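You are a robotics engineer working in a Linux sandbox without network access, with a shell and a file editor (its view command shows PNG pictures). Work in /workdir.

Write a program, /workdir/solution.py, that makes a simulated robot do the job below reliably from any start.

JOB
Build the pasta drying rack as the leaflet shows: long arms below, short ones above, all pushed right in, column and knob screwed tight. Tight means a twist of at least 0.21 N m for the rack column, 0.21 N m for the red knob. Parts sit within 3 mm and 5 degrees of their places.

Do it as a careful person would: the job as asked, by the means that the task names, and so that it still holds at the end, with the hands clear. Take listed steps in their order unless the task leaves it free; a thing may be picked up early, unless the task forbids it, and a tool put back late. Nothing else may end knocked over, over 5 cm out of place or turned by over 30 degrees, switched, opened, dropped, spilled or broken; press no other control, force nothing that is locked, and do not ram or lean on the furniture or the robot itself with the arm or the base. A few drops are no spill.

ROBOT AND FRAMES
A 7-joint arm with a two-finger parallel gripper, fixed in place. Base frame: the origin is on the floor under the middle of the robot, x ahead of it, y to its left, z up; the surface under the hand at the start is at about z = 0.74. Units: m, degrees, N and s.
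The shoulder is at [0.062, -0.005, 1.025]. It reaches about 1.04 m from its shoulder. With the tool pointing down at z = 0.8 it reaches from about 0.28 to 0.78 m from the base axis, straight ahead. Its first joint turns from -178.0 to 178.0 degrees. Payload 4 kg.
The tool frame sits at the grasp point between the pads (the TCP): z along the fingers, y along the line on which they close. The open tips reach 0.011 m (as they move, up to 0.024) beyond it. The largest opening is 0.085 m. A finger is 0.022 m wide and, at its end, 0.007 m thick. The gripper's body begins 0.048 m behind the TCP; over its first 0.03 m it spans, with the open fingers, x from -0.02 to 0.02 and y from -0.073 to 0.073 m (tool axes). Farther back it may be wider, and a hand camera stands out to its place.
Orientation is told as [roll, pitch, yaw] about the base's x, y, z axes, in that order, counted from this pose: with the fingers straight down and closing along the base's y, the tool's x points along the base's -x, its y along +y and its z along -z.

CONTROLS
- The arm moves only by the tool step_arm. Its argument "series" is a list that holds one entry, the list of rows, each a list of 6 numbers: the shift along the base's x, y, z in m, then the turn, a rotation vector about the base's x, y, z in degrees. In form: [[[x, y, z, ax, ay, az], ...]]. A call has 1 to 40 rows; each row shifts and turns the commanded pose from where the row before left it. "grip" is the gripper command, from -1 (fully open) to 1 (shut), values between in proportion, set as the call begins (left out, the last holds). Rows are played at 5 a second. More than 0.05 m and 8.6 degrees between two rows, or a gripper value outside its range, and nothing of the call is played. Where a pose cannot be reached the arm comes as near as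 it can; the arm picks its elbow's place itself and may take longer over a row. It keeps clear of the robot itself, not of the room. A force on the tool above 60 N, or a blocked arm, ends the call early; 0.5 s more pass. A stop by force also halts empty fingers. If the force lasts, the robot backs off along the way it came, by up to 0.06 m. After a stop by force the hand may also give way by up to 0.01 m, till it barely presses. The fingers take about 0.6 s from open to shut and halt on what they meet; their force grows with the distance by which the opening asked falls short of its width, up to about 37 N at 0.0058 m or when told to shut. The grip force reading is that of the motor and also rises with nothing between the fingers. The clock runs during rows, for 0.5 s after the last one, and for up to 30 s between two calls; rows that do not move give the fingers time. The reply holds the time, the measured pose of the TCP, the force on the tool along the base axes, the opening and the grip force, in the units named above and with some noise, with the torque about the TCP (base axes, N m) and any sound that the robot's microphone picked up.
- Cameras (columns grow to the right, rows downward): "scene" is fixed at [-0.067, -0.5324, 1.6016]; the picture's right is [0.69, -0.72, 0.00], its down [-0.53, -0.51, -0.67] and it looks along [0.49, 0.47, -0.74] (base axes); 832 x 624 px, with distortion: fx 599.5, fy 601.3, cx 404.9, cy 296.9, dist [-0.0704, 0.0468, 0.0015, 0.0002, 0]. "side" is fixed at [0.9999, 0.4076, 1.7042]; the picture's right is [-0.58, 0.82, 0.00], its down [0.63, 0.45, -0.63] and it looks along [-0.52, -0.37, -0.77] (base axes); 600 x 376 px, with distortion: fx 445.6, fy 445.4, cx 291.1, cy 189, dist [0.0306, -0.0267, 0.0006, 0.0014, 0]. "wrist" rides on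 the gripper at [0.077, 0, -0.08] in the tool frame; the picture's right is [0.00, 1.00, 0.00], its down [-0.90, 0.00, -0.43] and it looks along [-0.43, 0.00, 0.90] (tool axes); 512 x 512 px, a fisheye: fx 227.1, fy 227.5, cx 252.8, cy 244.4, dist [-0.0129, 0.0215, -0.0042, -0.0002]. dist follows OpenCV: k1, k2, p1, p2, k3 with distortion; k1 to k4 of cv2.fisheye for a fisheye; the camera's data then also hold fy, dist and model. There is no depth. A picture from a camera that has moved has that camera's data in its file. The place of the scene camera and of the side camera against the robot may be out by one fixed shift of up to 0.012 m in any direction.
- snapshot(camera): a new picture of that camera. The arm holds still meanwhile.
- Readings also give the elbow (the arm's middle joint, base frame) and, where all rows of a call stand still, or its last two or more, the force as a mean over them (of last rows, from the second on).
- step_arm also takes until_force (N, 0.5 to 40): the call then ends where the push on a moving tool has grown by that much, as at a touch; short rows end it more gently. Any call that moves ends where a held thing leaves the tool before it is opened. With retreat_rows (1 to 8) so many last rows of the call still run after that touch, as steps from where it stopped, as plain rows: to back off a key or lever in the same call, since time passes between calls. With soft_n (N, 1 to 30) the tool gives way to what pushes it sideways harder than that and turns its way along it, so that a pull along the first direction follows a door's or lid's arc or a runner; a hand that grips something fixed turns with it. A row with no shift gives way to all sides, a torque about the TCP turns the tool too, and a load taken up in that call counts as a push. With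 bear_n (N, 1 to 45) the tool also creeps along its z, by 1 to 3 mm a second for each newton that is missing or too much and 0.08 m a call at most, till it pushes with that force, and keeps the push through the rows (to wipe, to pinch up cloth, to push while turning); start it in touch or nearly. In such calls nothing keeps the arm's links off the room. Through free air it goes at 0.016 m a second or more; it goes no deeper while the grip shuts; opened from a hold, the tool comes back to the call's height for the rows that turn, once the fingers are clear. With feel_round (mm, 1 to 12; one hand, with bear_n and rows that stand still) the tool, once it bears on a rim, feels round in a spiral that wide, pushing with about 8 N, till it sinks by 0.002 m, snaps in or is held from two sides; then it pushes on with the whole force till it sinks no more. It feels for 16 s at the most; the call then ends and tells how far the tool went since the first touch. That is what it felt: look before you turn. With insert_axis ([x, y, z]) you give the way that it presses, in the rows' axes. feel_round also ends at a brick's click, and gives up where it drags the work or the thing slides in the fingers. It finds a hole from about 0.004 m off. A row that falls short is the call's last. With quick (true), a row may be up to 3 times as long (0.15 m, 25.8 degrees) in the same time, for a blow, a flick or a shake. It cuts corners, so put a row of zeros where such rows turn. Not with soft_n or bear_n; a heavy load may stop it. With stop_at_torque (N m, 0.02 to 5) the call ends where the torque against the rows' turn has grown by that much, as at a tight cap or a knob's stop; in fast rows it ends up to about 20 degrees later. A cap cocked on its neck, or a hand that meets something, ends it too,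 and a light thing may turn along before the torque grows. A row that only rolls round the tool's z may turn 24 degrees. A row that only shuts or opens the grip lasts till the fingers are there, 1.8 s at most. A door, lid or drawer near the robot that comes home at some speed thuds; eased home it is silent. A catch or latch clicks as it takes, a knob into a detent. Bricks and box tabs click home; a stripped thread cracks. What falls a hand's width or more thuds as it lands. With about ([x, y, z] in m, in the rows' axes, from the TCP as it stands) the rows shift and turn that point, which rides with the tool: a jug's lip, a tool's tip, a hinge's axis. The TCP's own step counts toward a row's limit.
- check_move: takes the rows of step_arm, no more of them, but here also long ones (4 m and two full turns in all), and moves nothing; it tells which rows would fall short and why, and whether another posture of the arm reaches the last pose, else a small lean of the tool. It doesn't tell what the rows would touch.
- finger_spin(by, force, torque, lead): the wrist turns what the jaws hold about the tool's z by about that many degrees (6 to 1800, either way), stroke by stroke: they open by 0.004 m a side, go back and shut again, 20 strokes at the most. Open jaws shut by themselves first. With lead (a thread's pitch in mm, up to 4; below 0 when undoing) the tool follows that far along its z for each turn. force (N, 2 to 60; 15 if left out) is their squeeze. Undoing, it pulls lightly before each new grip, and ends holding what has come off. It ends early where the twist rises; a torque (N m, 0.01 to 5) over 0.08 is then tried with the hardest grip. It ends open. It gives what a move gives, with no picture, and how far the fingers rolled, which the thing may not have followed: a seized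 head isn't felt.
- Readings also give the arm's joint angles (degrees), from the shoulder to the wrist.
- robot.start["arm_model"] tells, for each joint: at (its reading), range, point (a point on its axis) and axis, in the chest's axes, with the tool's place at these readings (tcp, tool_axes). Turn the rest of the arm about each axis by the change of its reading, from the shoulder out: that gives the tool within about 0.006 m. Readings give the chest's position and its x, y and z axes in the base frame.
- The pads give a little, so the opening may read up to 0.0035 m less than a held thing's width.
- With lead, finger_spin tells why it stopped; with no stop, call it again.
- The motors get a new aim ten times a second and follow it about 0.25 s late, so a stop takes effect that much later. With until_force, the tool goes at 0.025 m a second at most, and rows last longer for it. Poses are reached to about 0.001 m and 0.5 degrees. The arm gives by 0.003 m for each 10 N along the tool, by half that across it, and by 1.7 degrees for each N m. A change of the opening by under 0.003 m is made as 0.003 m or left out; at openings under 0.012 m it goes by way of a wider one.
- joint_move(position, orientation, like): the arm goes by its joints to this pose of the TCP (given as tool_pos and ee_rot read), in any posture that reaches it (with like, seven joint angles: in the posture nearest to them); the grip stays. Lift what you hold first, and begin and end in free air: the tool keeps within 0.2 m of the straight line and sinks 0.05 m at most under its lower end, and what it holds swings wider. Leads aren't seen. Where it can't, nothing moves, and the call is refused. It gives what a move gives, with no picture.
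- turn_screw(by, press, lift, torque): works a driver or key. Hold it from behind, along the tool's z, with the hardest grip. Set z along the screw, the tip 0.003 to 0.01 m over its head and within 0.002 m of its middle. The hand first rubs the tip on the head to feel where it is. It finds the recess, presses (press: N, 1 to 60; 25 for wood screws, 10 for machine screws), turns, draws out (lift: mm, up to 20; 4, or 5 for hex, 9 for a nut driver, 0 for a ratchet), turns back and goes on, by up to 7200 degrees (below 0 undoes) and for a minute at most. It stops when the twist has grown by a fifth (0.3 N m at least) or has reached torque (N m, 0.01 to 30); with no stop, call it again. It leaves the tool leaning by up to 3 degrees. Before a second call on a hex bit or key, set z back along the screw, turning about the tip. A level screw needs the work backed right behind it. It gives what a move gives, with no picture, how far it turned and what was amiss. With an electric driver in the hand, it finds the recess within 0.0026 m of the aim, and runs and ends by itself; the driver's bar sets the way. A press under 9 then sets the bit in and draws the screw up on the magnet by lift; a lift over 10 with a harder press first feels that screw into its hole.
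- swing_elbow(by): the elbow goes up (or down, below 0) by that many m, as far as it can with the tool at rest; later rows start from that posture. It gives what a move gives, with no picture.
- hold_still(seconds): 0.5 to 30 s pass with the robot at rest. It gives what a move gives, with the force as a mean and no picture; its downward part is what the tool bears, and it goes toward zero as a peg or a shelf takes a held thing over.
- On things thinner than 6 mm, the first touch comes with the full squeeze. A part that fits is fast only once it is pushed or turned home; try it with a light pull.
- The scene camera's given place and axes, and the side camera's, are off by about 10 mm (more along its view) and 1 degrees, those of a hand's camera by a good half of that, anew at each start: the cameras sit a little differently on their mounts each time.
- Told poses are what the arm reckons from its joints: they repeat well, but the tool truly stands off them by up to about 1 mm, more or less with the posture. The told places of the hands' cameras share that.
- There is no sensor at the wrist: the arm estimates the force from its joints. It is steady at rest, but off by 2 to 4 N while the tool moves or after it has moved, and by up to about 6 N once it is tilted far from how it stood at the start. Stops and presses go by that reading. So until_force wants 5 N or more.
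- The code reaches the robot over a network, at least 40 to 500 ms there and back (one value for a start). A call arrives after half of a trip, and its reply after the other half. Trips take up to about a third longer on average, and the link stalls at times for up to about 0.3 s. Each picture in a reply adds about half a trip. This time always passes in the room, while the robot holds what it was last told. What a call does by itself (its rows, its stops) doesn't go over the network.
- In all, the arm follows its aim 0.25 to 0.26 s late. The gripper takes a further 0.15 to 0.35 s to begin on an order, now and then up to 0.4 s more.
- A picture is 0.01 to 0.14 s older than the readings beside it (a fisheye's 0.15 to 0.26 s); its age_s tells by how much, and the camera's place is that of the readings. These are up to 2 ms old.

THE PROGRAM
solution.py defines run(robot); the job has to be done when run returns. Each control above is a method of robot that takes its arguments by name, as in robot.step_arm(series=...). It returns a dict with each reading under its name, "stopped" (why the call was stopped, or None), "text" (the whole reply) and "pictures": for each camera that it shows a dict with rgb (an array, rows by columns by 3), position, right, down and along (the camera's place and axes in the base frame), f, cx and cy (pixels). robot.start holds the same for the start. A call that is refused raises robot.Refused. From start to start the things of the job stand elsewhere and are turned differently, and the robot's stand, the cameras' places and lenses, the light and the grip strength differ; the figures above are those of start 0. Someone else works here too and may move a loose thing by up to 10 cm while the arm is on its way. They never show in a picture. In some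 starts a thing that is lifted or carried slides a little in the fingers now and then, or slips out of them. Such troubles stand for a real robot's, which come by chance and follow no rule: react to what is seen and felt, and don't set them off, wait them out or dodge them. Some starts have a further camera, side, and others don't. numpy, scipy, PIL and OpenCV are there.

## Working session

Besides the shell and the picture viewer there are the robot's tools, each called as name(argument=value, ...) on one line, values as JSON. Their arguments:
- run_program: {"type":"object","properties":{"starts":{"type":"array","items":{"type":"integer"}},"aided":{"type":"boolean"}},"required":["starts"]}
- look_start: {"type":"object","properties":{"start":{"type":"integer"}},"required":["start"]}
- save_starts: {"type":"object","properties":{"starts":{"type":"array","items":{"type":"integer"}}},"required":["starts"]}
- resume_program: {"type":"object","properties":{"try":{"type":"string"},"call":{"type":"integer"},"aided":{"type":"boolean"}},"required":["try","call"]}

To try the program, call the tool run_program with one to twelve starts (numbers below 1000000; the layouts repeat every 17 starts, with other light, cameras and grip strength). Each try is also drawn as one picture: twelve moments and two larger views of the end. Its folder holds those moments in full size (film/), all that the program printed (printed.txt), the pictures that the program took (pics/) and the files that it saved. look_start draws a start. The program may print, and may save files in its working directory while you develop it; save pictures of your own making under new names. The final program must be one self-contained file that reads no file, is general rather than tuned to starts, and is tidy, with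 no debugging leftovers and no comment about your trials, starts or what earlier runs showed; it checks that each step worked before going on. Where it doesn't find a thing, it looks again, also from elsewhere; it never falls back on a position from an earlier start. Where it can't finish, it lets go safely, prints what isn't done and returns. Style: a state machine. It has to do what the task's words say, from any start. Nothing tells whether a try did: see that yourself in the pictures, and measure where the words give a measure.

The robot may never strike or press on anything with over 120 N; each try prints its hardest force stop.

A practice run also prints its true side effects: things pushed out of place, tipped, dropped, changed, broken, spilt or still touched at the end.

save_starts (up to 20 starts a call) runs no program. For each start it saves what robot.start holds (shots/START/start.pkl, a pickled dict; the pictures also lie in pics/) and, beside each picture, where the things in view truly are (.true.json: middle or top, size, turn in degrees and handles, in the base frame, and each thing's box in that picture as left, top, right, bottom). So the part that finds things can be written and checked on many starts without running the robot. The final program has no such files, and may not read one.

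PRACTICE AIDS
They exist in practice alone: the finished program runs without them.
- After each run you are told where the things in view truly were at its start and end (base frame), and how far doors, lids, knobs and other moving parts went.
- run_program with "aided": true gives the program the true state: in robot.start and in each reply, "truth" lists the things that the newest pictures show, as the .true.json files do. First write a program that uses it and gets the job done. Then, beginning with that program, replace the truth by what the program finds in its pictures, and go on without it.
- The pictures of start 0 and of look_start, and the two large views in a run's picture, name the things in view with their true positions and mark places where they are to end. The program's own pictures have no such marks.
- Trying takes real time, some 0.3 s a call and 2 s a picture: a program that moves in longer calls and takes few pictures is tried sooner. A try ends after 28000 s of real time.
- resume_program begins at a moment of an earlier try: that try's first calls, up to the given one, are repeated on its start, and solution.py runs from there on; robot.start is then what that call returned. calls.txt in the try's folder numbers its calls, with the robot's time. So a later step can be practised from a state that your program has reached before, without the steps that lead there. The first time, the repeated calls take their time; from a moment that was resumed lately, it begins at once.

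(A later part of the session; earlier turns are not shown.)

```bash
cd /workdir && cat src/40_find.py
```

```text
# ---------------------------------------------------------------- finding things

class Plan:
    """A square of a level plane, as a grid of cells."""

    def __init__(self, middle, half, cell):
        self.corner, self.cell = np.array(middle) - [half, half, 0.0], cell
        steps = np.arange(int(2 * half / cell)) * cell
        self.points = self.corner + np.stack(np.meshgrid(steps, steps, 0.0, indexing="ij"), -1)[:, :, 0]

    def read(self, grid, points):
        cells = np.clip(np.rint((points - self.corner) / self.cell).astype(int), 0, len(grid) - 1)
        return grid[cells[..., 0], cells[..., 1]]

    def tones(self, view, blend):
        return cv2.GaussianBlur(view.tones_at(self.points, blend).astype(np.float32), (0, 0), 0.8)

    def distance_to(self, mask):
        return cv2.distanceTransform((~mask).astype(np.uint8), cv2.DIST_L2, 5) * self.cell

    def bare(self, view):
        """The cells that a picture shows, and those that are the table's top: wide even areas of the coldest tone."""
        seen = view.sees(self.points, 0.004) & (unit(view.p - self.points)[..., 2] > 0.42)
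        tone = np.where(seen, self.tones(view, WARM), np.float32(9))
        even = seen & (tone - cv2.erode(tone, np.ones((9, 9), np.uint8)) < 0.2)
        count, labels = cv2.connectedComponents((self.distance_to(~even) > 0.02).astype(np.uint8))
        level = np.percentile(tone[seen], 5)
        cold = np.isin(labels, [k for k in range(1, count) if np.median(tone[labels == k]) < level + 0.3])
        return seen, even & ((self.distance_to(cold) < 0.025) | (tone < level + 0.2))


class Room:
    """The table, the loose parts on it, and what the hand has to keep clear of: the rack, the leaflet, the wall."""

    def __init__(self, base):
        self.base, self.table = base, TABLE
        self.plan = Plan(base + [0.3, 0.0, self.table], 1.0, 0.006)
        self.to_tall = self.to_wall = self.to_edge = np.ones(self.plan.points.shape[:2])
        self.taken, self.counts = self.to_tall < 0, 0
        self.loose, self.rack = [], []

    def chart(self, views, anew=True):
        """Maps the table's edge, what is taken up on it, and the big things that stand on it or behind it."""
        plan = self.plan
        looks, votes = self.counts = np.sum([plan.bare(view) for view in views], axis=0) + (0 if anew else self.counts)
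        bare, wide = votes > 0, np.argwhere(plan.distance_to(2 * votes <= looks) > 0.03)[:, ::-1]
        if not len(wide):
            raise Trouble("the table is not in sight")
        top = cv2.fillConvexPoly(np.zeros(bare.shape, np.uint8), cv2.convexHull(wide), 1) > 0
        top = plan.distance_to(top) < 0.035
        behind = np.any([plan.read(top, self.base + (plan.points - self.base) * share)
                         for share in np.linspace(0.2, 1, 30)], axis=0)
        depth = plan.distance_to(bare | ~behind)
        labels = cv2.connectedComponents((depth > 0.04).astype(np.uint8))[1]
        tall = (plan.distance_to(np.isin(labels, labels[depth > 0.125])) < 0.055) & ~bare
        self.to_tall = plan.distance_to(tall) - plan.distance_to(~tall)
        self.to_wall, self.to_edge = plan.distance_to(tall & ~top) - 0.035, plan.distance_to(~top & ~tall)
        self.taken = ~bare & (self.to_edge > 0)

    def renew(self, views):
        """Brings the map of what is taken up in line with new pictures."""
        looks, votes = np.sum([self.plan.bare(view) for view in views], axis=0)
        self.taken = np.where(looks > 1, self.to_edge > 0, self.taken) & (votes == 0)

    def remove(self, part):
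        """Notes that a loose part has left its place; a cradle stays."""
        self.loose = [other for other in self.loose if other is not part]
        if not self.cradled(part):
            self.taken &= part.distance(self.plan.points) > 0.015

    def cradled(self, part):
        heights = np.array([part.base[2], part.top[2]]) - self.table
        return part.shape in HUB_OF and np.abs(heights - part.shape.lies).max() < 0.004

    def floor(self, points):
        """The height of what lies under these points: the table or the foot."""
        return self.table + FOOT.length * any(foot.distance(points).min() < 0 for foot in self.rack[:1])

    def usable(self, points, margin):
        return (self.plan.read(self.to_edge, points) > margin) & (self.plan.read(self.to_tall, points) > 0)

    def clearance(self, points, low):
        """How far points are from the tall things, from the rack and, with low, from the layer of loose parts."""
        height = points[..., 2] - self.table
        under = points - unit(flat(points - self.base)) * LEAFLET_LEAN * height.clip(0, TALL)[..., None]
        tall = np.minimum(self.plan.read(self.to_tall, under), self.plan.read(self.to_wall, points) + 0.035)
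        return np.min([np.maximum(tall, height - TALL), *([height - LOW] if low else []),
                       *(part.gap(points) for part in self.rack)], axis=0)

    def space_round(self, part):
        """A map of the distance to whatever else than this part is on the table."""
        points = self.plan.points
        taken = self.taken & (part.distance(points) > 0.012)
        for other in self.loose + self.rack[:2]:
            if other is not part:
                taken |= other.distance(points) < 0.002
        return self.plan.distance_to(taken)


def standing_match(plan, tone, places, view, shape):
    """How much a part standing at each place would stand out from its surroundings."""
    smear = flat(places - view.p)[:, None] * shape.length / 2 / (view.p[2] - places[0, 2])
    spokes = ring(16)
    inner = places[:, None] + spokes * 0.7 * shape.radius
    outer = places[:, None] + spokes * (shape.radius + 0.006) + smear * np.sign((spokes * smear).sum(2, keepdims=True))
    inner, outer = np.sort(plan.read(tone, inner)), np.sort(plan.read(tone, outer))
    return (inner[:, 3] + inner.mean(1) - outer[:, -6] - outer.mean(1)) / 2


def lying_match(plan, tone, places, shape, heading):
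    """How much a part lying at each place with this heading would stand out from its surroundings."""
    along, aside, width = toward(heading), toward(heading + 90), shape.radius - 0.005
    spine = np.outer(np.linspace(-1, 1, 9), along) * (shape.length / 2 - 0.007)
    sides = np.vstack([spine + aside * side * (1.4 * shape.radius + 0.004) for side in (1, -1)])
    ends = np.outer([-1, -1, 1, 1], along) * (shape.length / 2 + 0.008) + np.outer([-1, 1, -1, 1], aside) * width
    inner, sides, ends = (plan.read(tone, places[:, None] + x) for x in (spine, sides, ends))
    return (inner.min(1) + inner.mean(1)) / 2 - np.maximum(np.sort(sides)[:, -6], np.sort(ends)[:, -2])


def proposals(view, shape, room, taken, lying, height, margin):
    """Places at which the picture may show a part with its middle that high over the table, the likeliest first."""
    spread = 1.1 * (view.p[2] - room.table - height)
    plan = Plan(at_height(view.p, room.table + height), spread + 0.1, 0.002)
    places = plan.points[::2, ::2].reshape(-1, 3)
    places = places[(np.linalg.norm(flat(places - view.p), axis=1) < spread) & room.usable(places, margin)]
    for part in taken:
        places = places[part.distance(places) > 0.006]
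    places = places[view.sees(places)]
    if not len(places):
        return []
    tone = plan.tones(view, shape.blend)
    tone = np.clip(tone - np.percentile(plan.read(tone, places), 30), 0.0, 1.2)
    places = places[plan.read(cv2.dilate(tone, np.ones((5, 5), np.uint8)), places) > 0.25]
    if not len(places):
        return []
    if lying:
        headings = np.arange(0, 180, 3 if shape.lies else 15)
        matches = np.array([lying_match(plan, tone, places, shape, heading) for heading in headings])
        match, axes = matches.max(0), np.array([toward(heading) for heading in headings])[matches.argmax(0)]
    else:
        match, axes = standing_match(plan, tone, places, view, shape), np.tile(UP, (len(places), 1))
    found = []
    while len(found) < shape.count + 3 and match.max() > 0.25:
        best = match.argmax()
        found.append((Part(shape, places[best] - axes[best] * shape.length / 2, axes[best]), match[best]))
        match[np.linalg.norm(places - places[best], axis=1) < 0.02] = 0
    return found


def lay_on(view, guess, reach, height=1e-5):
    """Fits a part that has kept its height and its slope."""
    return fit([view], guess, (0.02, 0.02, height), (0.001, 0.001, 5 if guess.lying else 0.001), reach=reach)


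def warmth(view, part):
    """How much warmer a part looks along its middle than the table round it."""
    spine = part.base + np.outer(np.linspace(0.1, 0.9, 17), part.top - part.base)
    around = (spine[:, None] + ring(12) * 0.1).reshape(-1, 3)
    return float(np.median(view.tones_at(spine, WARM)) - np.percentile(view.tones_at(around, WARM), 15))


def rod_first(view, column):
    """The column turned so that its axis points to the end at which the picture shows the rod."""
    def rod_tone(part):
        spine = part.base + np.outer(np.linspace(0.12, 0.18, 14), part.axis)
        tones = view.tones_at(spine[:, None] + np.outer(np.arange(-9, 10) * 0.002, np.cross(UP, part.axis)), WARM)
        return np.median(tones[:, 5:-5] - np.maximum(tones[:, :-10], tones[:, 10:]), axis=0).max()
    return max(column, column.reversed(), key=rod_tone)


def ranked_finds(views, shape, room, taken, lying, height, margin):
    """Outlines laid on the proposals of each picture, with what they are worth."""
    for view in views:
        for guess, match in proposals(view, shape, room, taken, lying, height, margin):
            part = lay_on(view, guess, 6, height=0.003)
            if shape is COLUMN:
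                part = lay_on(view, rod_first(view, part), 4, height=0.003)
            slant = norm(flat(part.centre - view.p)) / (view.p[2] - room.table)
            hidden = shape is not FOOT and any(other.hides(view.p, part.centre[None])[0] for other in room.rack[1:])
            worth = part.support * min(1.0, match / 0.6) - 0.1 * slant - 0.3 * hidden
            yield worth, part.moved(UP * (room.table + height - part.centre[2]))


def find_parts(views, room, wanted):
    """The parts that the pictures show as they are laid out; wanted lists a shape once for each part of it."""
    found, wanted = [], list(wanted)
    for kinds in ([FOOT], [LONG_ARM], [SHORT_ARM], [COLUMN], [KNOB], [COLLAR, LARGE_HUB, SMALL_HUB], [SLEEVE]):
        ranked = [entry for shape in kinds if shape in wanted for entry in
                  ranked_finds(views, shape, room, found, bool(shape.lies), shape.lies or shape.length / 2, 0.03)]
        for worth, part in sorted(ranked, key=lambda entry: -entry[0]):
            if worth > 0.3 and part.shape in wanted and all(other.distance(part.centre) > 0.006 for other in found):
                found.append(part)
                wanted.remove(part.shape)
    return found


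def find_strays(views, room, shape):
    """Places where a part may have come to rest in any way, the likeliest first, each with its possible poses."""
    rests = [(True, shape.radius), (True, shape.radius + FOOT.length)] if shape.lies else [(True, shape.radius)]
    rests += [(True, shape.lies)] if shape in HUB_OF else [(False, shape.length / 2)]
    taken = [part for part in room.loose if not part.lying] + room.rack[1:3]
    ranked = [entry for rest in rests for entry in ranked_finds(views, shape, room, taken, *rest, 0.01)]
    places = []
    for worth, part in sorted(ranked, key=lambda entry: -entry[0]):
        if worth > 0.15 and not any(part.overlaps(other) for other in room.loose):
            same = [poses for poses in places if norm(flat(poses[0].centre - part.centre)) < 0.025]
            same[0].append(part) if same else places.append([part])
    return places


def fit_mount(views, parts, mount, reach):
    """Finds how the camera truly sits on the hand, and the table's height, from several views of standing parts."""
    parts, rise = list(parts), 0.0
    prior = np.diag(1 / np.r_[[0.006] * 3, [0.012] * 3, 0.002, [0.03] * 2 * len(parts)])
    for span in [r for r in (16, 16, 10, 6, 6, 4, 3, 2, 2) if r <= reach]:
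        rows, misses = [], []
        for view in views:
            view.remount(mount)
            for k, part in enumerate(parts):
                if angle_between(view.p - part.centre, UP) > 55:
                    continue
                points, slopes, miss, seen = part.sightings(view, span)
                own = np.kron(np.eye(len(parts))[k], slopes[:, :2])
                row = np.hstack([-slopes @ view.rot, -np.cross(points - view.p, slopes) @ view.rot, slopes[:, 2:], own])
                rows.append(row[seen])
                misses.append(miss[seen])
        step = robust_solve(np.vstack(rows), np.concatenate(misses), prior,
                            np.r_[-mount, -rise, np.zeros(2 * len(parts))], max(0.6, span / 3))
        mount, rise = mount + step[:6], rise + step[6]
        parts = [part.moved(np.r_[shift, step[6]]) for part, shift in zip(parts, step[7:].reshape(-1, 2))]
    return mount, parts


def socket_match(view, hub, azimuths):
    """How much darker than its rim an open socket would look at each azimuth of a hub's side."""
    def lights(spots, sunk):
        angles = np.radians(azimuths)[:, None] + np.arcsin(spots[:, 0] / hub.shape.radius)
        points = np.stack([np.cos(angles), np.sin(angles), 0 * angles], -1) * (hub.shape.radius - sunk)
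        points = (points + np.outer(spots[:, 1] + 0.00125, UP)) @ turn_onto(UP, hub.axis).T + hub.centre
        return np.log(view.colours_at(points)[..., 0] + view.haze)
    rim = lights(np.vstack([ring(12) * 0.0075, ring(12) * 0.009]), 0.0)
    return np.sort(rim)[:, :20].mean(1) - lights(np.vstack([ring(6) * 0.002, ring(12) * 0.0045]), 0.001).mean(1)


def turn_of_arms(view, arms, middle):
    """By how many degrees the arms of a hub stand turned from where they are held to be."""
    spines = np.array([arm.at(s) - middle for arm in arms for s in np.linspace(0.04, arm.shape.length - 0.005, 12)])
    lanes = spines + unit(np.cross(UP, spines)) * np.array([-0.009, -0.005, 0.005, 0.009])[:, None, None]

    def match(angle):
        tones = view.tones_at(middle + lanes @ turn(UP * angle).T, WARM)
        return np.median(tones[1] + tones[2] - tones[0] - tones[3])
    return max(np.arange(-30, 30, 0.5), key=match)
```

```bash
cd /workdir && cat src/50_grip.py src/60_job.py
```

```text
# ---------------------------------------------------------------- grips

class Grip:
    """A way to take a part: the tool's heading (for a lying part, against its axis), lean and roll.

    A lying part is taken at the given length from its base, where it has the given width.
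    """

    def __init__(self, heading, lean, roll=0.0, length=None, width=None):
        self.heading, self.lean, self.roll, self.length, self.width = heading, lean, roll, length, width

    def span(self, part):
        return self.width or 2 * part.shape.radius

    def opening(self, part):
        return self.span(part) + (0.010 if self.span(part) < 0.02 else 0.016)

    def axes(self, part):
        if self.length is None:
            return tool_frame(self.heading, self.lean)
        slope = turn_onto(unit(flat(part.axis)), part.axis)
        return slope @ tool_frame(heading_of(part.axis) + self.heading, self.lean, self.roll)

    def depth(self, part, room):
        """How far the tips can reach past the axis of a lying part."""
        rot, point, half = self.axes(part), part.at(self.length), self.opening(part) / 2 + 0.007
        floor = room.floor(point + np.outer([-half, 0, half], rot[:, 1]))
        return min((point[2] - floor - 0.0018 - 0.011 * abs(rot[2, 0]) - half * abs(rot[2, 1])) / -rot[2, 2], 0.007)

    def pose(self, part, room, back=0.0):
        """The pose of the tool at the grip, or that far before it on the steepest way in between the fingers."""
        rot = self.axes(part)
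        if self.length is None:
            p = part.base + UP * 0.004 - low_corner(rot, self.span(part))
        else:
            p = part.at(self.length) + rot[:, 2] * (self.depth(part, room) - tip_reach(self.span(part)))
        return p + unit(UP - rot[:, 1] * rot[2, 1]) * back, rot

    def fingers(self, part, room):
        """The outer corners of the open fingers."""
        p, rot = self.pose(part, room)
        half, tip = self.opening(part) / 2, tip_reach(self.opening(part))
        steps = ((0.011, 0.008, 0.0), (0.014, 0.018, 0.02), (0.02, 0.033, 0.042))
        return p + np.array([(a * x, b * (half + y), tip - z) for x, y, z in steps
                             for a, b in product((-1, 0, 1), (-1, 1))]) @ rot.T


def standing_grips(shape):
    """Grips from all sides; they lean far enough for the rod to pass the palm."""
    leans = {LARGE_HUB: (40, 50), SLEEVE: (40, 50, 25)}.get(shape, (30, 45, 10, -15))
    return [Grip(heading, lean) for lean in leans for heading in range(0, 360, 10)]


def erecting_grips(shape):
    """Grips on a lying part that lean so far that the hand can stand it up."""
    length, width = (0.06, 0.0275) if shape is COLUMN else (shape.length / 2, None)
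    return [Grip(heading, lean, roll, length, width) for lean in (45, 32) for roll in (0, -12, 12)
            for heading in (180, 0)[:1 + shape.reversible]]


def carrying_grips(shape):
    """Grips near the point of balance, for moving a lying part to a better place."""
    length, width = (0.122, 0.0095) if shape is COLUMN else (shape.length / 2, None)
    return [Grip(heading, lean, roll, length, width) for lean in (0, 20, 40) for roll in (0, -15, 15, -30, 30)
            for heading in (0, 180)]


def arm_grips(shape, cradled):
    """Grips with the camera toward either end; that end goes into the hub."""
    if cradled:
        ways = product([0.1 if shape is LONG_ARM else 0.063], (20, 8), (0, -12, 12, -22, 22))
    else:
        ways = product((0.11, 0.13) if shape is LONG_ARM else (0.063, 0.085), (0, 10, 20), (0, -10, 10))
    return [Grip(heading, lean, roll, ahead if heading else shape.length - ahead)
            for ahead, lean, roll in ways for heading in (0, 180)]


# ---------------------------------------------------------------- handling

SEAT = {COLLAR: 0.027, COLUMN: 0.045, LARGE_HUB: 0.150, SLEEVE: 0.174, SMALL_HUB: 0.210, KNOB: 0.234}
REST = {**SEAT, COLUMN: 0.050, KNOB: 0.241}
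STUD_TOP, ROD_TOP = 0.057, 0.245
SOCKET_DEPTH, SOCKET_PLAY = 0.017, 2.0
THREAD_PITCH = 1.25


def swing_round(pose, angle, middle):
    """Poses that carry a pose round an upright axis by that angle."""
    p, rot = pose
    steps = np.linspace(0, angle, 2 + int(abs(angle) / 5.1))[1:]
    return [(middle + turn(UP * step) @ (p - middle), turn(UP * step) @ rot) for step in steps]


class Bench:
    """Looking, taking and leaving: what the states of the job have in common."""

    def __init__(self, robot):
        self.hand = Hand(robot)
        self.room = self.hand.room
        self.rounds = 0
        self.wood = 0.0
        self.origin = None
        self.last_place = {}
        self.failed_grips = []

    @property
    def foot(self):
        return self.room.rack[0]

    def on_rack(self, shape):
        return [part for part in self.room.rack if part.shape is shape]

    def missing(self):
        """The shapes of the parts that are not yet on the rack, in the leaflet's order."""
        left = Counter({shape: shape.count for shape in SHAPES})
        return list((left - Counter(part.shape for part in self.room.rack)).elements())

    def seated(self, shape, heights=SEAT):
        return Part(shape, self.foot.base + UP * heights[shape])

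    def look_over_table(self):
        """Pictures from above the whole table, from other places each time."""
        hand, room = self.hand, self.room
        radius, lean, offset = ((0.46, 25, 0), (0.6, 25, 13), (0.36, 15, -13))[self.rounds % 3]
        self.rounds += 1
        bearings = np.array([70, 43, 16, -11, -38]) + offset
        hand.open_to(FULL_OPENING)
        views = []
        for bearing in bearings if hand.arm.bearing(hand.p) > 16 else bearings[::-1]:
            hand.travel(room.base + toward(bearing) * radius + UP * (room.table + 0.34), tool_frame(bearing, lean))
            views.append(hand.look())
        return views

    def look_at(self, place, distance, wish=UP):
        """A picture of a place, from as near to the wished direction as the arm and the rack allow."""
        def pose(rot):
            return place - rot[:, 2] * distance - rot @ CAMERA_AT, rot

        def worth(rot):
            hidden = any(part.hides(place - rot[:, 2] * distance, place[None])[0]
                         for part in self.room.rack if part.gap(place) > 0.005)
            return self.hand.ease([pose(rot)]) - 0.7 * angle_between(-rot[:, 2], wish) - 25 * hidden
        ways = [turn_onto(UP, wish) @ tool_frame(heading, lean)
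                for lean in (0, 18, -18, 36, 54) for heading in range(0, 360, 20)]
        self.hand.travel(*pose(max(ways, key=worth)))
        return self.hand.look()

    def is_there(self, part, view, support):
        """Whether a fitted part is truly what the picture shows; an empty cradle has edges like an arm's."""
        return part.support >= support and (part.shape not in HUB_OF or warmth(view, part) > 0.7 * self.wood)

    def study(self, guesses):
        """Looks at a place from two sides; gives the part as it lies there, if one of the guesses leads to it."""
        first = guesses[0]
        side = np.cross(UP, first.axis if first.lying else flat(first.centre - self.room.base))
        views = [self.look_at(first.centre, 0.2, unit(UP + 0.4 * sign * unit(side))) for sign in (1, -1)]
        if not first.shape.reversible and first.shape is not COLUMN:
            guesses = guesses + [guess.reversed() for guess in guesses]
        part = max((fit(views, guess, (0.02, 0.02, 0.015), (10, 10, 10), reach=16, before=self.room.rack[1:])
                    for guess in guesses), key=lambda part: part.support)
        say(" study", part.shape.name, mm(part.centre), part.axis, round(part.support, 2), round(warmth(views[0], part) / self.wood, 2), "err", err(part))  # DEV
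        if not self.is_there(part, views[0], 0.45) or any(part.overlaps(other) for other in self.room.loose):
            return None
        self.room.renew(views)
        if part.shape is COLUMN:
            return rod_first(views[0], part)
        return part.reversed() if part.shape.reversible and part.axis[2] < -0.7 else part

    def centre_rack(self, place):
        shift = flat(place - self.foot.base)
        self.room.rack = [part.moved(shift) for part in self.room.rack]

    def sight_foot(self, view):
        """Checks that the foot stands where it stood; if not, the known rack is shifted with it."""
        before = self.room.rack[1:] + ([self.hand.held] if self.hand.load else [])
        seen = fit([view], self.foot, reach=10, before=before)
        say(" foot", mm(seen.base - self.foot.base), round(seen.support, 2))  # DEV
        if seen.support >= 0.4 and norm(seen.base - self.foot.base) < 0.004:
            if len(self.room.rack) == 1:
                self.centre_rack(seen.base)
            return True
        if seen.support < 0.4:
            view = self.look_at(self.foot.base, 0.5)
            guesses = [self.foot] + find_parts([view], self.room, [FOOT])
            seen = max((fit([view], guess, reach=10, before=before) for guess in guesses), key=lambda foot: foot.support)
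            if seen.support < 0.3:
                raise Trouble("the foot is not in sight")
        self.centre_rack(seen.base)
        return False

    def view_of_rack(self, pose):
        """A picture from a pose that depends on where the rack stands."""
        for _ in range(3):
            self.hand.travel(*pose())
            view = self.hand.look()
            if self.sight_foot(view):
                return view
        raise Trouble("the foot's place is unclear")

    def rate(self, part, grip, space):
        """How good a grip is: the arm's ease, less what the fingers lack of free space and of depth."""
        room, (p, rot), fingers = self.room, grip.pose(part, self.room), grip.fingers(part, self.room)
        rating = self.hand.ease([(p, rot), grip.pose(part, room, 0.04)])
        if not room.cradled(part):
            free = np.min(np.maximum(room.plan.read(space, fingers), fingers[:, 2] - room.table - LOW))
            rating -= 1500 * max(0.012 - free, 0.0)
        if grip.length is not None:
            rating -= 2000 * max(0.004 - grip.depth(part, room), 0.0)
        return rating - 30 * sum(norm(p - place) < 0.015 and norm(turn_of(rot @ axes.T)) < 35
                                 for place, axes in self.failed_grips)

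    def ranked_grips(self, part, grips):
        """The grips with their ratings, the best first; the first in the list shows the usual way to lean."""
        space = self.room.space_round(part)
        ratings = [self.rate(part, grip, space) - 0.4 * abs(grip.lean - grips[0].lean) - 0.4 * abs(grip.roll)
                   for grip in grips]
        return sorted(zip(grips, ratings), key=lambda entry: -entry[1])

    def take(self, part, grip):
        """Looks at a loose part from close by, grips it and lifts it."""
        hand, room = self.hand, self.room
        say("take", part.shape.name, mm(part.centre), vars(grip))  # DEV
        self.last_place[part.shape] = part.centre
        self.failed_grips.append(grip.pose(part, room))
        hand.open_to(grip.opening(part))
        hand.travel(*grip.pose(part, room, 0.04))
        view = hand.look()
        seen = lay_on(view, part, 16)
        say(" seen", mm(seen.centre - part.centre), round(seen.support, 2), round(warmth(view, seen) / self.wood, 2))  # DEV
        if not self.is_there(seen, view, 0.45):
            self.failed_grips.pop()
            room.remove(part)
            raise Trouble("the %s is not where it was seen" % part.shape.name)
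        p, rot = grip.pose(seen, room)
        hand.go(*grip.pose(seen, room, 0.03), within=0.001)
        hand.shift(p - hand.p, step=0.01, until_force=12)
        room.remove(part)
        if norm(hand.p - p) < 0.004:
            hand.open_to(0.0)
        say(" gripped", hand.opening, mm(hand.p - p), hand.force)  # DEV
        if abs(hand.opening - grip.span(part)) > 0.004:
            hand.open_to(grip.opening(part))
            hand.go(*grip.pose(seen, room, 0.05))
            raise Trouble("the fingers did not close on the %s" % part.shape.name)
        self.failed_grips.pop()
        hand.hold(seen)
        self.origin = hand.held, hand.rot
        hand.go(hand.aim_p + UP * 0.04, rot)

    def put_down(self, goal, seed):
        """Sets the held part down on the table or its cradle, with the tool's axes near seed."""
        hand = self.hand
        p, rot = hand.placing(hand.load.centre, goal.centre, goal.axis, seed)
        hand.travel(p + UP * 0.05, rot)
        hand.shift(p - hand.p - UP * 0.001, step=0.01, until_force=7)
        hand.release(0.01)
        self.room.loose.append(goal)
        self.last_place[goal.shape] = goal.centre
        hand.go(hand.aim_p + unit(UP - rot[:, 1] * rot[2, 1]) * 0.05, rot)

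    def measure_load(self, view):
        """The held part as the picture shows it: it may have slid or tilted between the pads."""
        hand, was = self.hand, self.hand.held
        seen = fit([view], was, (0.004, 0.0007, 0.004), (0.3, 6.0, 0.3), hand.rot, reach=24)
        say(" in hand", mm((seen.base - was.base) @ hand.rot), mm((seen.top - was.top) @ hand.rot), round(angle_between(seen.axis, was.axis), 1), round(seen.support, 2), "err", err(was), err(seen))  # DEV
        if seen.support < 0.35:
            raise Slid("the %s does not lie in the fingers as it should" % was.shape.name)
        return seen
```

```bash
cd /workdir && cat src/70_states.py
```

```text
# ---------------------------------------------------------------- the job

class Job(Bench):
    """The state machine: each state does one step, checks it and gives the next state."""

    def __init__(self, robot):
        super().__init__(robot)
        self.station = None

    # ------------------------------------------------------------ finding and fetching

    def survey(self):
        """Maps the table, finds the parts and learns how the camera sits on the hand."""
        hand, room = self.hand, self.room
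        room.rack = []
        views = self.look_over_table()
        room.chart(views)
        standing = [part for part in find_parts(views, room, SHAPES) if not part.lying]
        if len(standing) < 4:
            raise Trouble("too few of the parts are in sight")
        hand.mount, standing = fit_mount(views, standing, hand.mount, 6)
        room.table = standing[0].base[2]
        room.rack = [part for part in standing if part.shape is FOOT]
        mark = max((part for part in standing if part.shape in (COLLAR, LARGE_HUB, SMALL_HUB)),
                   key=lambda part: min(hand.ease([pose]) for pose in self.poses_round(part)))
        near = []
        for pose in self.poses_round(mark):
            hand.travel(*pose)
            near.append(hand.look())
        mount, fitted = fit_mount(views + near, standing, hand.mount, 16)
        mark = fitted[standing.index(mark)]
        say("mount", mm(mount[:3]), np.degrees(mount[3:]).round(2), "table", mm(mark.base), [round(lay_on(view, mark, 2).support, 2) for view in near])  # DEV
        if min(lay_on(view, mark, 2).support for view in near) < 0.45:
            raise Trouble("the %s did not stay in its place" % mark.shape.name)
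        hand.mount, room.table, room.rack = mount, mark.base[2], []
        room.chart(views)
        parts = find_parts(views, room, self.missing())
        arms = [part for part in parts if part.shape in HUB_OF]
        if not arms or parts[0].shape is not FOOT:
            raise Trouble("the foot or the arms are not in sight")
        room.rack, room.loose = parts[:1], parts[1:]
        self.wood = np.median([warmth(min(views, key=lambda view: norm(view.p - arm.centre)), arm) for arm in arms])
        say("found", len(parts), "wood", self.wood)  # DEV
        return self.fetch

    def poses_round(self, part):
        """Poses from which the camera sees a part near by, from several sides and in several corners of its picture."""
        bearing, poses = self.hand.arm.bearing(part.base), []
        for heading, lean, distance, ray in ((100, 0, 0.25, (0, -10)), (100, 0, 0.14, (0, -25)),
                                             (30, 10, 0.14, (30, -20)), (-50, 40, 0.15, (0, -40)),
                                             (-100, 15, 0.16, (-30, -20))):
            rot = tool_frame(bearing + heading, lean)
            p = part.top - rot @ turn([*ray, 0]) @ UP * distance - rot @ CAMERA_AT
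            poses.append((at_height(p, max(p[2], self.room.table + 0.075)), rot))
        return poses

    def search(self):
        """Looks for the next part: round the place where it was last, then all over the table."""
        hand, room, shape = self.hand, self.room, self.missing()[0]
        place = at_height(self.last_place.get(shape, self.foot.base), room.table)
        hand.open_to(FULL_OPENING)
        for attempt in range(4):
            views = self.look_over_table() if attempt else [self.look_at(place, 0.36)]
            room.chart(views, anew=False)
            self.forget_moved(views)
            for guesses in find_strays(views, room, shape)[:3]:
                part = self.study(guesses)
                if part:
                    room.loose.append(part)
                    return self.fetch
        if any(part.shape is shape for part in room.loose):
            return self.fetch
        raise Hopeless("the %s is nowhere to be seen" % shape.name)

    def forget_moved(self, views):
        """Strikes off the loose parts that the pictures no longer show at their places."""
        for part in self.room.loose:
            clear = [view for view in views if angle_between(view.p - part.centre, UP) < 42
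                     and view.sees(np.array([part.base, part.top])).all()
                     and not any(other.hides(view.p, part.centre[None])[0] for other in self.room.rack)]
            seen = [lay_on(view, part, 4) for view in clear]
            if seen and not any(each.support > 0.4 and norm(each.centre - part.centre) < 0.005 for each in seen):
                say(" gone", part.shape.name, mm(part.centre), [round(each.support, 2) for each in seen])  # DEV
                self.room.remove(part)

    def next_part(self):
        """Of the loose parts that the leaflet wants next, the nearest to the rack; stray arms go first."""
        known = [part for part in self.room.loose if part.shape is self.missing()[0]]
        return min(known, key=lambda part: (self.room.cradled(part), norm(part.centre - self.foot.base)), default=None)

    def fetch(self):
        """Takes the next part."""
        part = self.next_part()
        if not part:
            return self.search
        if part.shape in HUB_OF:
            grips = arm_grips(part.shape, self.room.cradled(part))
        elif part.lying:
            grips = erecting_grips(part.shape)
        elif part.axis[2] > 0:
            grips = standing_grips(part.shape)
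        else:
            raise Hopeless("the %s lies upside down" % part.shape.name)
        grip, rating = self.ranked_grips(part, grips)[0]
        say("rating", round(rating, 1))  # DEV
        if part.lying and part.shape not in HUB_OF and rating < 3:
            return self.relay
        if rating < -500:
            raise Hopeless("the %s is out of reach" % part.shape.name)
        self.take(part, grip)
        return self.plug if part.shape in HUB_OF else self.stack

    def relay(self):
        """Lays a lying part where the hand can take it so as to stand it up."""
        hand, room, part = self.hand, self.room, self.next_part()
        shape, space = part.shape, room.space_round(part)
        ranked = self.ranked_grips(part, carrying_grips(shape))
        grips = [grip for grip, rating in ranked[:6] if rating > max(ranked[0][1] - 12, -500)]
        places = room.plan.points[::4, ::4].reshape(-1, 3) * [1, 1, 0] + UP * (room.table + shape.radius)
        options = []
        for heading in range(0, 360, 15):
            spine = places[:, None] + np.outer(np.linspace(0, shape.extent, 7), toward(heading))
            free = np.min([room.plan.read(grid, spine) for grid in (space, room.to_edge - 0.03, room.to_tall)], (0, 2))
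            options += [Part(shape, place, toward(heading)) for place in places[free > 0.03 + shape.radius]]
        options.sort(key=lambda laid: norm(laid.at(shape.extent / 2) - part.at(shape.extent / 2))
                     + 0.001 * angle_between(laid.axis, part.axis))
        for laid in options[::3] if grips else []:
            if self.rate(laid, erecting_grips(shape)[0], space) < 13:
                continue
            for grip in grips:
                level = Grip(grip.heading, grip.lean, 0.0, grip.length, grip.width)
                if self.rate(laid, level, space) > 10:
                    self.take(part, grip)
                    self.put_down(laid if hand.held.axis @ part.axis > 0 else laid.reversed(), level.axes(laid))
                    return self.fetch
        raise Hopeless("the %s cannot be brought to a place where it can be stood up" % shape.name)

    def put_back(self):
        """Returns the held part to where it was taken."""
        self.put_down(*self.origin)
        return self.fetch

    # ------------------------------------------------------------ the parts on the stud and the rod

    def stack(self):
        """Slides the held part over the stud or the rod, down to where it rests."""
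        hand, shape = self.hand, self.hand.load.shape
        tip = STUD_TOP if shape in (COLLAR, COLUMN) else ROD_TOP

        def over(heading, height, back=0.0):
            p, rot = hand.placing(hand.load.base, self.foot.base + UP * height, UP, tool_frame(heading))
            return p - unit(flat(rot[:, 2])) * back, rot
        heading = max(range(0, 360, 15), key=lambda heading: hand.ease(
            [over(heading, tip + 0.04, 0.1), over(heading, tip + 0.02), over(heading, REST[shape])]))
        hand.hold(self.measure_load(self.view_of_rack(lambda: over(heading, tip + 0.04, 0.1))))
        hand.go(*over(heading, tip + 0.025))
        hand.go(*over(heading, tip + 0.004), within=0.0005, point=hand.load.base)
        ckpt(self, shape.name + " over")  # DEV
        with suppress(Dropped):
            self.lower(REST[shape], tip)
        hand.release(0.016)
        self.room.rack.append(self.seated(shape))
        return self.check_stacked

    def lower(self, rest, tip):
        """Lowers the held part until its base is at that height, feeling for the way where it catches."""
        hand = self.hand

        def left():
            return hand.held.base[2] - self.room.table - rest
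        for _ in range(4):
            hand.shift(-UP * (left() + 0.002), step=0.005, until_force=9)
            say(" lowered", mm(hand.held.base - self.foot.base), hand.force)  # DEV
            if left() > 0.002:
                hand.play(hand.STILL * 2, bear_n=12, feel_round=3, insert_axis=[0, 0, -1])
                say(" felt", mm(hand.held.base - self.foot.base), hand.force)  # DEV
            if left() <= 0.002:
                return
        hand.shift(UP * (tip + 0.02 - rest - left()), step=0.01)
        raise Trouble("the %s does not go down" % hand.load.shape.name)

    def height_seen(self, part, view):
        """By how much a part on the rack sits higher than it is held to; None if it is not seen there."""
        others = [other for other in self.room.rack if other.shape in HUB_OF]
        seen = fit([view], part, (0.0015, 0.0015, 0.01), (1, 1, 0.001), reach=10, before=others)
        say(" seated", mm(seen.base - part.base), seen.axis, round(seen.support, 2), "err", err(seen))  # DEV
        if seen.support < 0.35:
            return None
        if seen.support > 0.5 and part.shape is not COLUMN:
            self.centre_rack(seen.base)
        return seen.base[2] - part.base[2]

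    def rise_of(self, part):
        """The same, from up to three sides."""
        bearing = self.hand.arm.bearing(part.base)
        for side in (180, 90, 270):
            rise = self.height_seen(part, self.look_at(part.centre, 0.19, unit(UP + toward(bearing + side))))
            if rise is not None:
                return rise
        return None

    def check_stacked(self):
        """Draws the fingers off the part just stacked and looks whether it rests where it should."""
        hand, shape = self.hand, self.room.rack[-1].shape
        hand.shift(UP * 0.02 - unit(flat(hand.rot[:, 2])) * 0.07)
        rise = self.height_seen(self.seated(shape, REST), hand.look())
        if rise is None or abs(rise) > 0.0025:
            rise = self.rise_of(self.seated(shape, REST))
        if rise is None:
            self.room.rack.pop()
            self.last_place[shape] = self.foot.base
            return self.search
        if rise > 0.003:
            raise Hopeless("the %s is stuck above its seat" % shape.name)
        return {COLUMN: self.screw_column, KNOB: self.screw_knob}.get(shape, self.fetch)

    def spin(self, height, opening, turns, **turning):
        """Grips the rack from above at that height and screws what is there down; True if it came to a stop."""
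        hand, p = self.hand, self.foot.base + UP * height
        rot = max((tool_frame(heading) for heading in range(0, 360, 15)),
                  key=lambda rot: hand.ease([(p, rot), (p + UP * 0.07, rot)]) - 0.1 * abs(hand.arm.posture(p, rot)[6]))
        hand.open_to(opening)
        hand.travel(p + UP * 0.07, rot)
        hand.go(p, rot, within=0.0007)
        left = 360 * turns
        for _ in range(8):
            reply = hand.robot.finger_spin(by=min(left, 1800), lead=THREAD_PITCH, **turning)
            hand.note(reply)
            say(" spin", {k: v for k, v in reply.items() if k not in hand.robot.start}, reply["stopped"], repr(reply["text"].split("chest axes")[1][60:]))  # DEV
            left -= abs(reply["fingers rolled"])
            if reply["stopped"] or left < 60:
                break
        hand.open_to(opening)
        hand.go(hand.aim_p + UP * 0.07, hand.aim_rot)
        return bool(reply["stopped"])

    def screw_column(self):
        """Runs the column down the stud by its rod."""
        self.spin(0.225, 0.03, 4.8, force=40)
        return self.tighten_column

    def tighten_column(self):
        """Twists the column by its wood until it resists."""
        hand = self.hand

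        def pose(heading, back=0.0):
            rot = tool_frame(heading, -45)
            return self.foot.base + UP * 0.115 - rot[:, 2] * 0.008 + toward(heading) * back, rot
        heading = max(range(0, 360, 15), key=lambda heading: hand.ease(
            [pose(heading, 0.07), pose(heading), pose(heading - 40)]))
        hand.open_to(0.05)
        rise = self.height_seen(self.seated(COLUMN), self.view_of_rack(lambda: pose(heading, 0.07)))
        if rise is not None and rise > 0.002:
            return self.screw_column
        ckpt(self, "before tightening")  # DEV
        firm = 0
        for _ in range(8):
            hand.go(*pose(heading + 8), within=0.001)
            hand.follow([pose(heading)])
            hand.open_to(0.0)
            twists = []
            for step in swing_round(pose(heading), -40, self.foot.base):
                hand.follow([step])
                twists.append(hand.reply["torque"][2])
            hand.open_to(0.05)
            say(" twist", twists, hand.reply["torque"][2], round(np.median(twists[2:]) - hand.reply["torque"][2], 2))  # DEV
            firm += np.median(twists[2:]) - hand.reply["torque"][2] > 0.27
            if firm == 2:
                break
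        hand.go(*pose(heading - 40, 0.07))
        return self.fetch if firm == 2 else self.screw_column

    def screw_knob(self):
        """Runs the knob down the rod until it is tight."""
        tight = self.spin(0.2695, 0.05, 8, force=30, torque=0.35)
        rise = self.rise_of(self.seated(KNOB))
        if rise is None:
            raise Trouble("the red knob is not in sight on the rod")
        return self.finish if tight and rise < 0.002 else self.screw_knob

    # ------------------------------------------------------------ the arms

    def facing(self, hub, azimuth, radius, aside=0.0):
        """The pose of the tool that points the held arm at a socket, with its tip that far from the hub's middle."""
        outward = unit(np.cross(toward(azimuth + 90), hub.axis))
        place = hub.centre + outward * radius + toward(azimuth + 90) * aside
        return self.hand.placing(self.hand.load.top, place, -outward, tool_frame(azimuth + 180, 20))

    def sighting(self, hub, azimuth):
        """The pose from which the camera looks at the hub's side, over the held arm."""
        rot = tool_frame(azimuth + 180, 42)
        return hub.centre + toward(azimuth) * 0.2 + UP * 0.07 - rot @ CAMERA_AT, rot

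    def choose_station(self, hub, pitch):
        """The side of the rack at which the hand works best; for short arms it lies between two long ones."""
        below = self.on_rack(LONG_ARM) if hub.shape is SMALL_HUB else []
        sides = heading_of(below[0].axis) + np.arange(30, 360, 60) if below else range(0, 360, 10)
        return max(sides, key=lambda azimuth: self.hand.ease(
            [self.sighting(hub, azimuth)] + [self.facing(hub, azimuth + step, radius) for radius in (0.01, 0.05)
                                             for step in (-pitch / 2, 0, pitch / 2, pitch)]))

    def aim_at_socket(self):
        """Measures the hub, the azimuth of its open socket nearest to the station, and the held arm."""
        hand, shape = self.hand, self.hand.load.shape
        far = self.view_of_rack(lambda: self.sighting(self.seated(HUB_OF[shape]), self.station))
        before = self.on_rack(shape) + [hand.held]
        hub = fit([far], self.seated(HUB_OF[shape]), (0.001, 0.001, 0.0005), (2, 2, 0.001), reach=6, before=before)
        azimuths = self.station + np.arange(-1, 1, 0.01) * (180 / shape.count + 8)
        match = socket_match(far, hub, azimuths)
        azimuth = azimuths[np.argmax(match - 0.005 * np.abs(azimuths - self.station))]
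        say(" far", round(azimuth - self.station, 1), round(match.max(), 2), round(wrap(azimuth - true_yaw(hub.shape), 360 / shape.count), 1))  # DEV
        if match.max() < 0.3:
            self.station -= 120 / shape.count
            raise Trouble("no open socket is in sight")
        hand.go(*self.facing(hub, azimuth, hub.shape.radius + 0.028, aside=-0.024))
        near, was = hand.look(), hand.held
        seen = self.measure_load(near)
        if angle_between(seen.axis, was.axis) > 4 or norm(seen.top - was.top) > 0.005:
            raise Slid("the %s has slid in the fingers" % shape.name)
        axes = np.column_stack([was.axis, hand.rot[:, 1], np.cross(was.axis, hand.rot[:, 1])])
        hand.hold(fit([near], was, (0.004, 0.0007, 1e-5), (0.001, 0.001, 0.3), axes, reach=6))
        hub = fit([far, near], self.seated(hub.shape), (0.003, 0.003, 0.0003), (2, 2, 0.001), reach=6,
                  before=self.on_rack(shape) + [hand.held])
        azimuths = azimuth + np.arange(-8, 8, 0.5)
        azimuth = azimuths[np.argmax(socket_match(far, hub, azimuths) + socket_match(near, hub, azimuths))]
        say(" hub", mm(hub.centre - self.seated(hub.shape).centre), np.degrees(hub.axis[:2]).round(1), round(hub.support, 2), "az err", round(wrap(azimuth - true_yaw(hub.shape), 360 / shape.count), 1), "err", err(hub))  # DEV
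        if hub.support < 0.35:
            raise Trouble("the %s is not clearly seen" % hub.shape.name)
        return hub, azimuth

    def push_in(self, hub):
        """Pushes the held arm toward the bottom of its socket; gives how deep it is in."""
        hand = self.hand

        def depth():
            return hub.shape.radius - norm(hand.held.top - hub.centre)
        inward = hand.held.axis
        hand.shift(inward * (SOCKET_DEPTH + 0.005 - depth()), step=0.003, until_force=6)
        say(" in", mm(depth()), round(hand.force @ inward, 1), bool(hand.reply["stopped"]))  # DEV
        if (hand.aim_p - hand.p) @ inward > 0.001:
            hand.shift(inward * ((hand.p - hand.aim_p) @ inward))
        return depth()

    def plug(self):
        """Pushes the held arm into an open socket, trying higher and lower after a miss, and turns the hub on."""
        hand, shape = self.hand, self.hand.load.shape
        if not self.on_rack(shape):
            self.station = self.choose_station(self.seated(HUB_OF[shape]), 360 / shape.count)
        for rise in (0.0, 0.0025, -0.0025):
            hub, azimuth = self.aim_at_socket()
            hand.go(*self.facing(hub.moved(UP * rise), azimuth, hub.shape.radius + 0.014))
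            hand.go(*self.facing(hub.moved(UP * rise), azimuth, hub.shape.radius + 0.006), 0.0006, hand.load.top)
            ckpt(self, "before socket")  # DEV
            with suppress(Dropped):
                if self.push_in(hub) < 0.007:
                    hand.shift(-hand.held.axis * 0.025)
                    continue
                self.turn_hub(hub, self.next_azimuth(shape))
            return self.leave_arm(hub, len(self.on_rack(shape)) + 1)
        raise Slid("the %s misses its socket" % shape.name)

    def next_azimuth(self, shape):
        """Where the held arm is left: one socket on, or in the end square with the long arms, or clear of the parts."""
        rack = self.room.rack
        if len(self.on_rack(shape)) < shape.count - 1:
            return self.station + 360 / shape.count
        if shape is SHORT_ARM:
            return self.station + wrap(heading_of(self.on_rack(LONG_ARM)[0].axis) - self.station, 30)
        near = [part for part in self.room.loose if not part.lying and norm(part.centre - self.foot.base) < 0.3]

        def access(azimuth):
            self.room.rack = self.with_arms(shape, azimuth, shape.count)
            ratings = [self.ranked_grips(part, standing_grips(part.shape)[::2])[0][1] for part in near]
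            self.room.rack = rack
            return min(ratings, default=0.0)
        return max(self.station + np.arange(0, 60, 10), key=access)

    def with_arms(self, shape, azimuth, count):
        """The rack with that many arms of this shape, the newest at the azimuth."""
        hub = self.seated(HUB_OF[shape])
        spokes = [toward(azimuth + k * 360 / shape.count) for k in range(count)[::-1]]
        return [part for part in self.room.rack if part.shape is not shape] + [
            Part(shape, hub.centre + spoke * (hub.shape.radius - SOCKET_DEPTH), spoke) for spoke in spokes]

    def turn_hub(self, hub, azimuth):
        """Leads the held arm round to an azimuth, with the hub after it, and pushes it home once more."""
        hand = self.hand
        angle = wrap(azimuth - heading_of(-hand.held.axis))
        poses = swing_round((hand.aim_p, hand.aim_rot), angle + SOCKET_PLAY * np.sign(angle), hub.centre)
        hand.follow(poses + swing_round(poses[-1], -SOCKET_PLAY * np.sign(angle), hub.centre), until_force=14)
        say(" swung", round(angle, 1), hand.reply["stopped"])  # DEV
        self.push_in(hub)

    def leave_arm(self, hub, count):
        """Lets go of the arm in the hub and notes where the hub's arms now stand."""
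        arm = self.hand.release(0.012)
        self.centre_rack(hub.centre)
        self.room.rack = self.with_arms(arm.shape, heading_of(-arm.axis), count)
        self.hand.shift(UP * 0.035)
        return self.check_arm

    def check_arm(self):
        """Looks square on at the outer end of the arm just left, to see whether it is right in."""
        home = self.room.rack[-1]
        side = np.cross(UP, home.axis)
        for sign in (1, -1):
            view = self.look_at(home.top, 0.15, unit(UP + 0.35 * sign * side))
            seen = fit([view], home, (0.01, 0.004, 0.004), (0.001, 3, 3), np.column_stack([home.axis, side, UP]),
                       reach=24, before=self.room.rack[:-1])
            out = (seen.top - home.top) @ home.axis
            say(" arm out by", mm(out), "droop", mm(seen.top[2] - home.top[2]), "turn", round(wrap(heading_of(seen.axis) - heading_of(home.axis)), 1), round(seen.support, 2), "err", err(home))  # DEV
            if seen.support > 0.35:
                if out > 0.002:
                    return self.press_arm
                return self.align if self.missing()[0] is KNOB else self.fetch
        self.room.rack.pop()
        self.last_place[home.shape] = home.centre
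        return self.search

    def press_arm(self):
        """Takes the last arm again, sets it level, turns its hub to the right place and pushes it home."""
        hand, arm = self.hand, self.room.rack[-1]
        hub, azimuth = self.seated(HUB_OF[arm.shape]), heading_of(arm.axis)
        grip = Grip(180, 20, 0, 0.1 if arm.shape is LONG_ARM else 0.063)
        hand.open_to(grip.opening(arm))
        hand.travel(*grip.pose(arm, self.room, 0.04))
        axes = np.column_stack([arm.axis, np.cross(UP, arm.axis), UP])
        arm = fit([hand.look()], Part(arm.shape, arm.base, arm.axis - UP * 0.045), (0.01, 0.004, 1e-5),
                  (0.001, 0.001, 3), axes, reach=16, before=[hub])
        say(" regrip", round(arm.support, 2), "err", err(arm))  # DEV
        if arm.support < 0.35:
            return self.check_arm
        hand.go(*grip.pose(arm, self.room, 0.02), within=0.001)
        hand.shift(grip.pose(arm, self.room)[0] - hand.p, step=0.01, until_force=8)
        hand.open_to(0.0)
        hand.hold(arm)
        count = len(self.on_rack(arm.shape))
        if self.missing()[0] is KNOB:
            azimuth += wrap(heading_of(self.on_rack(LONG_ARM)[0].axis) - azimuth, 30)
        with suppress(Dropped):
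            hand.follow([self.facing(hub, heading_of(arm.axis), norm(arm.base - hub.centre))])
            self.push_in(hub)
            self.turn_hub(hub, azimuth)
        return self.leave_arm(hub, count)

    def misalignment(self):
        """Looks down on the rack; gives by how much the short arms stand off their places against the long ones."""
        middle = self.foot.base
        view = self.look_at(middle + UP * ROD_TOP, 0.2)
        for shape in HUB_OF:
            rot = turn(UP * turn_of_arms(view, self.on_rack(shape), middle))
            say(" arms turned", turn_of(rot)[2].round(1), "true", round(wrap(heading_of(rot @ self.on_rack(shape)[0].axis) - true_yaw(HUB_OF[shape]), 30), 1))  # DEV
            self.room.rack = [part.moved(middle - rot @ middle, rot) if part.shape is shape else part
                              for part in self.room.rack]
        return wrap(heading_of(self.on_rack(SHORT_ARM)[0].axis) - heading_of(self.on_rack(LONG_ARM)[0].axis), 30)

    def align(self):
        """Checks, before the knob clamps them, that the two hubs stand as the leaflet shows."""
        return self.press_arm if abs(self.misalignment()) > 2.5 else self.fetch

    # ------------------------------------------------------------ the end

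    def finish(self):
        off = self.misalignment()
        print("The rack is built." if abs(off) < 5 else "Not done: the short arms stand %.0f degrees off." % off)

    def give_up(self):
        """Lets go safely and tells what is not done."""
        hand = self.hand
        with suppress(Trouble, hand.robot.Refused):
            if hand.load:
                self.put_down(*self.origin)
        with suppress(Trouble, hand.robot.Refused):
            if not hand.load:
                hand.open_to(hand.opening + 0.012)
                hand.shift(UP * max(self.room.table + 0.34 - hand.p[2], 0.0), until_force=10)
        names = list(dict.fromkeys(shape.name for shape in self.missing()))
        print("Not done: %s, and the final tightening." % ", ".join(names or ["the last checks"]))

    def recovery(self, state, trouble, visits):
        """The state that follows when one has failed."""
        if isinstance(trouble, Hopeless):
            return self.give_up
        if isinstance(trouble, Dropped):
            self.last_place[self.hand.lost.shape] = self.hand.lost.centre
            return self.search
        if self.hand.load and (isinstance(trouble, Slid) or state in (self.fetch, self.relay) or visits % 3 == 0):
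            return self.put_back
        return state

    def run(self, state):
        visits = Counter()
        while state:
            ckpt(self, "STATE " + state.__name__)  # DEV
            step = state.__name__, len(self.room.rack)
            visits[step] += 1
            try:
                state = state() if visits[step] <= 8 else self.give_up
            except (Trouble, self.hand.robot.Refused) as trouble:
                print("Trouble: %s." % trouble)
                say("TROUBLE", trouble)  # DEV
                state = self.recovery(state, trouble, visits[step])
```

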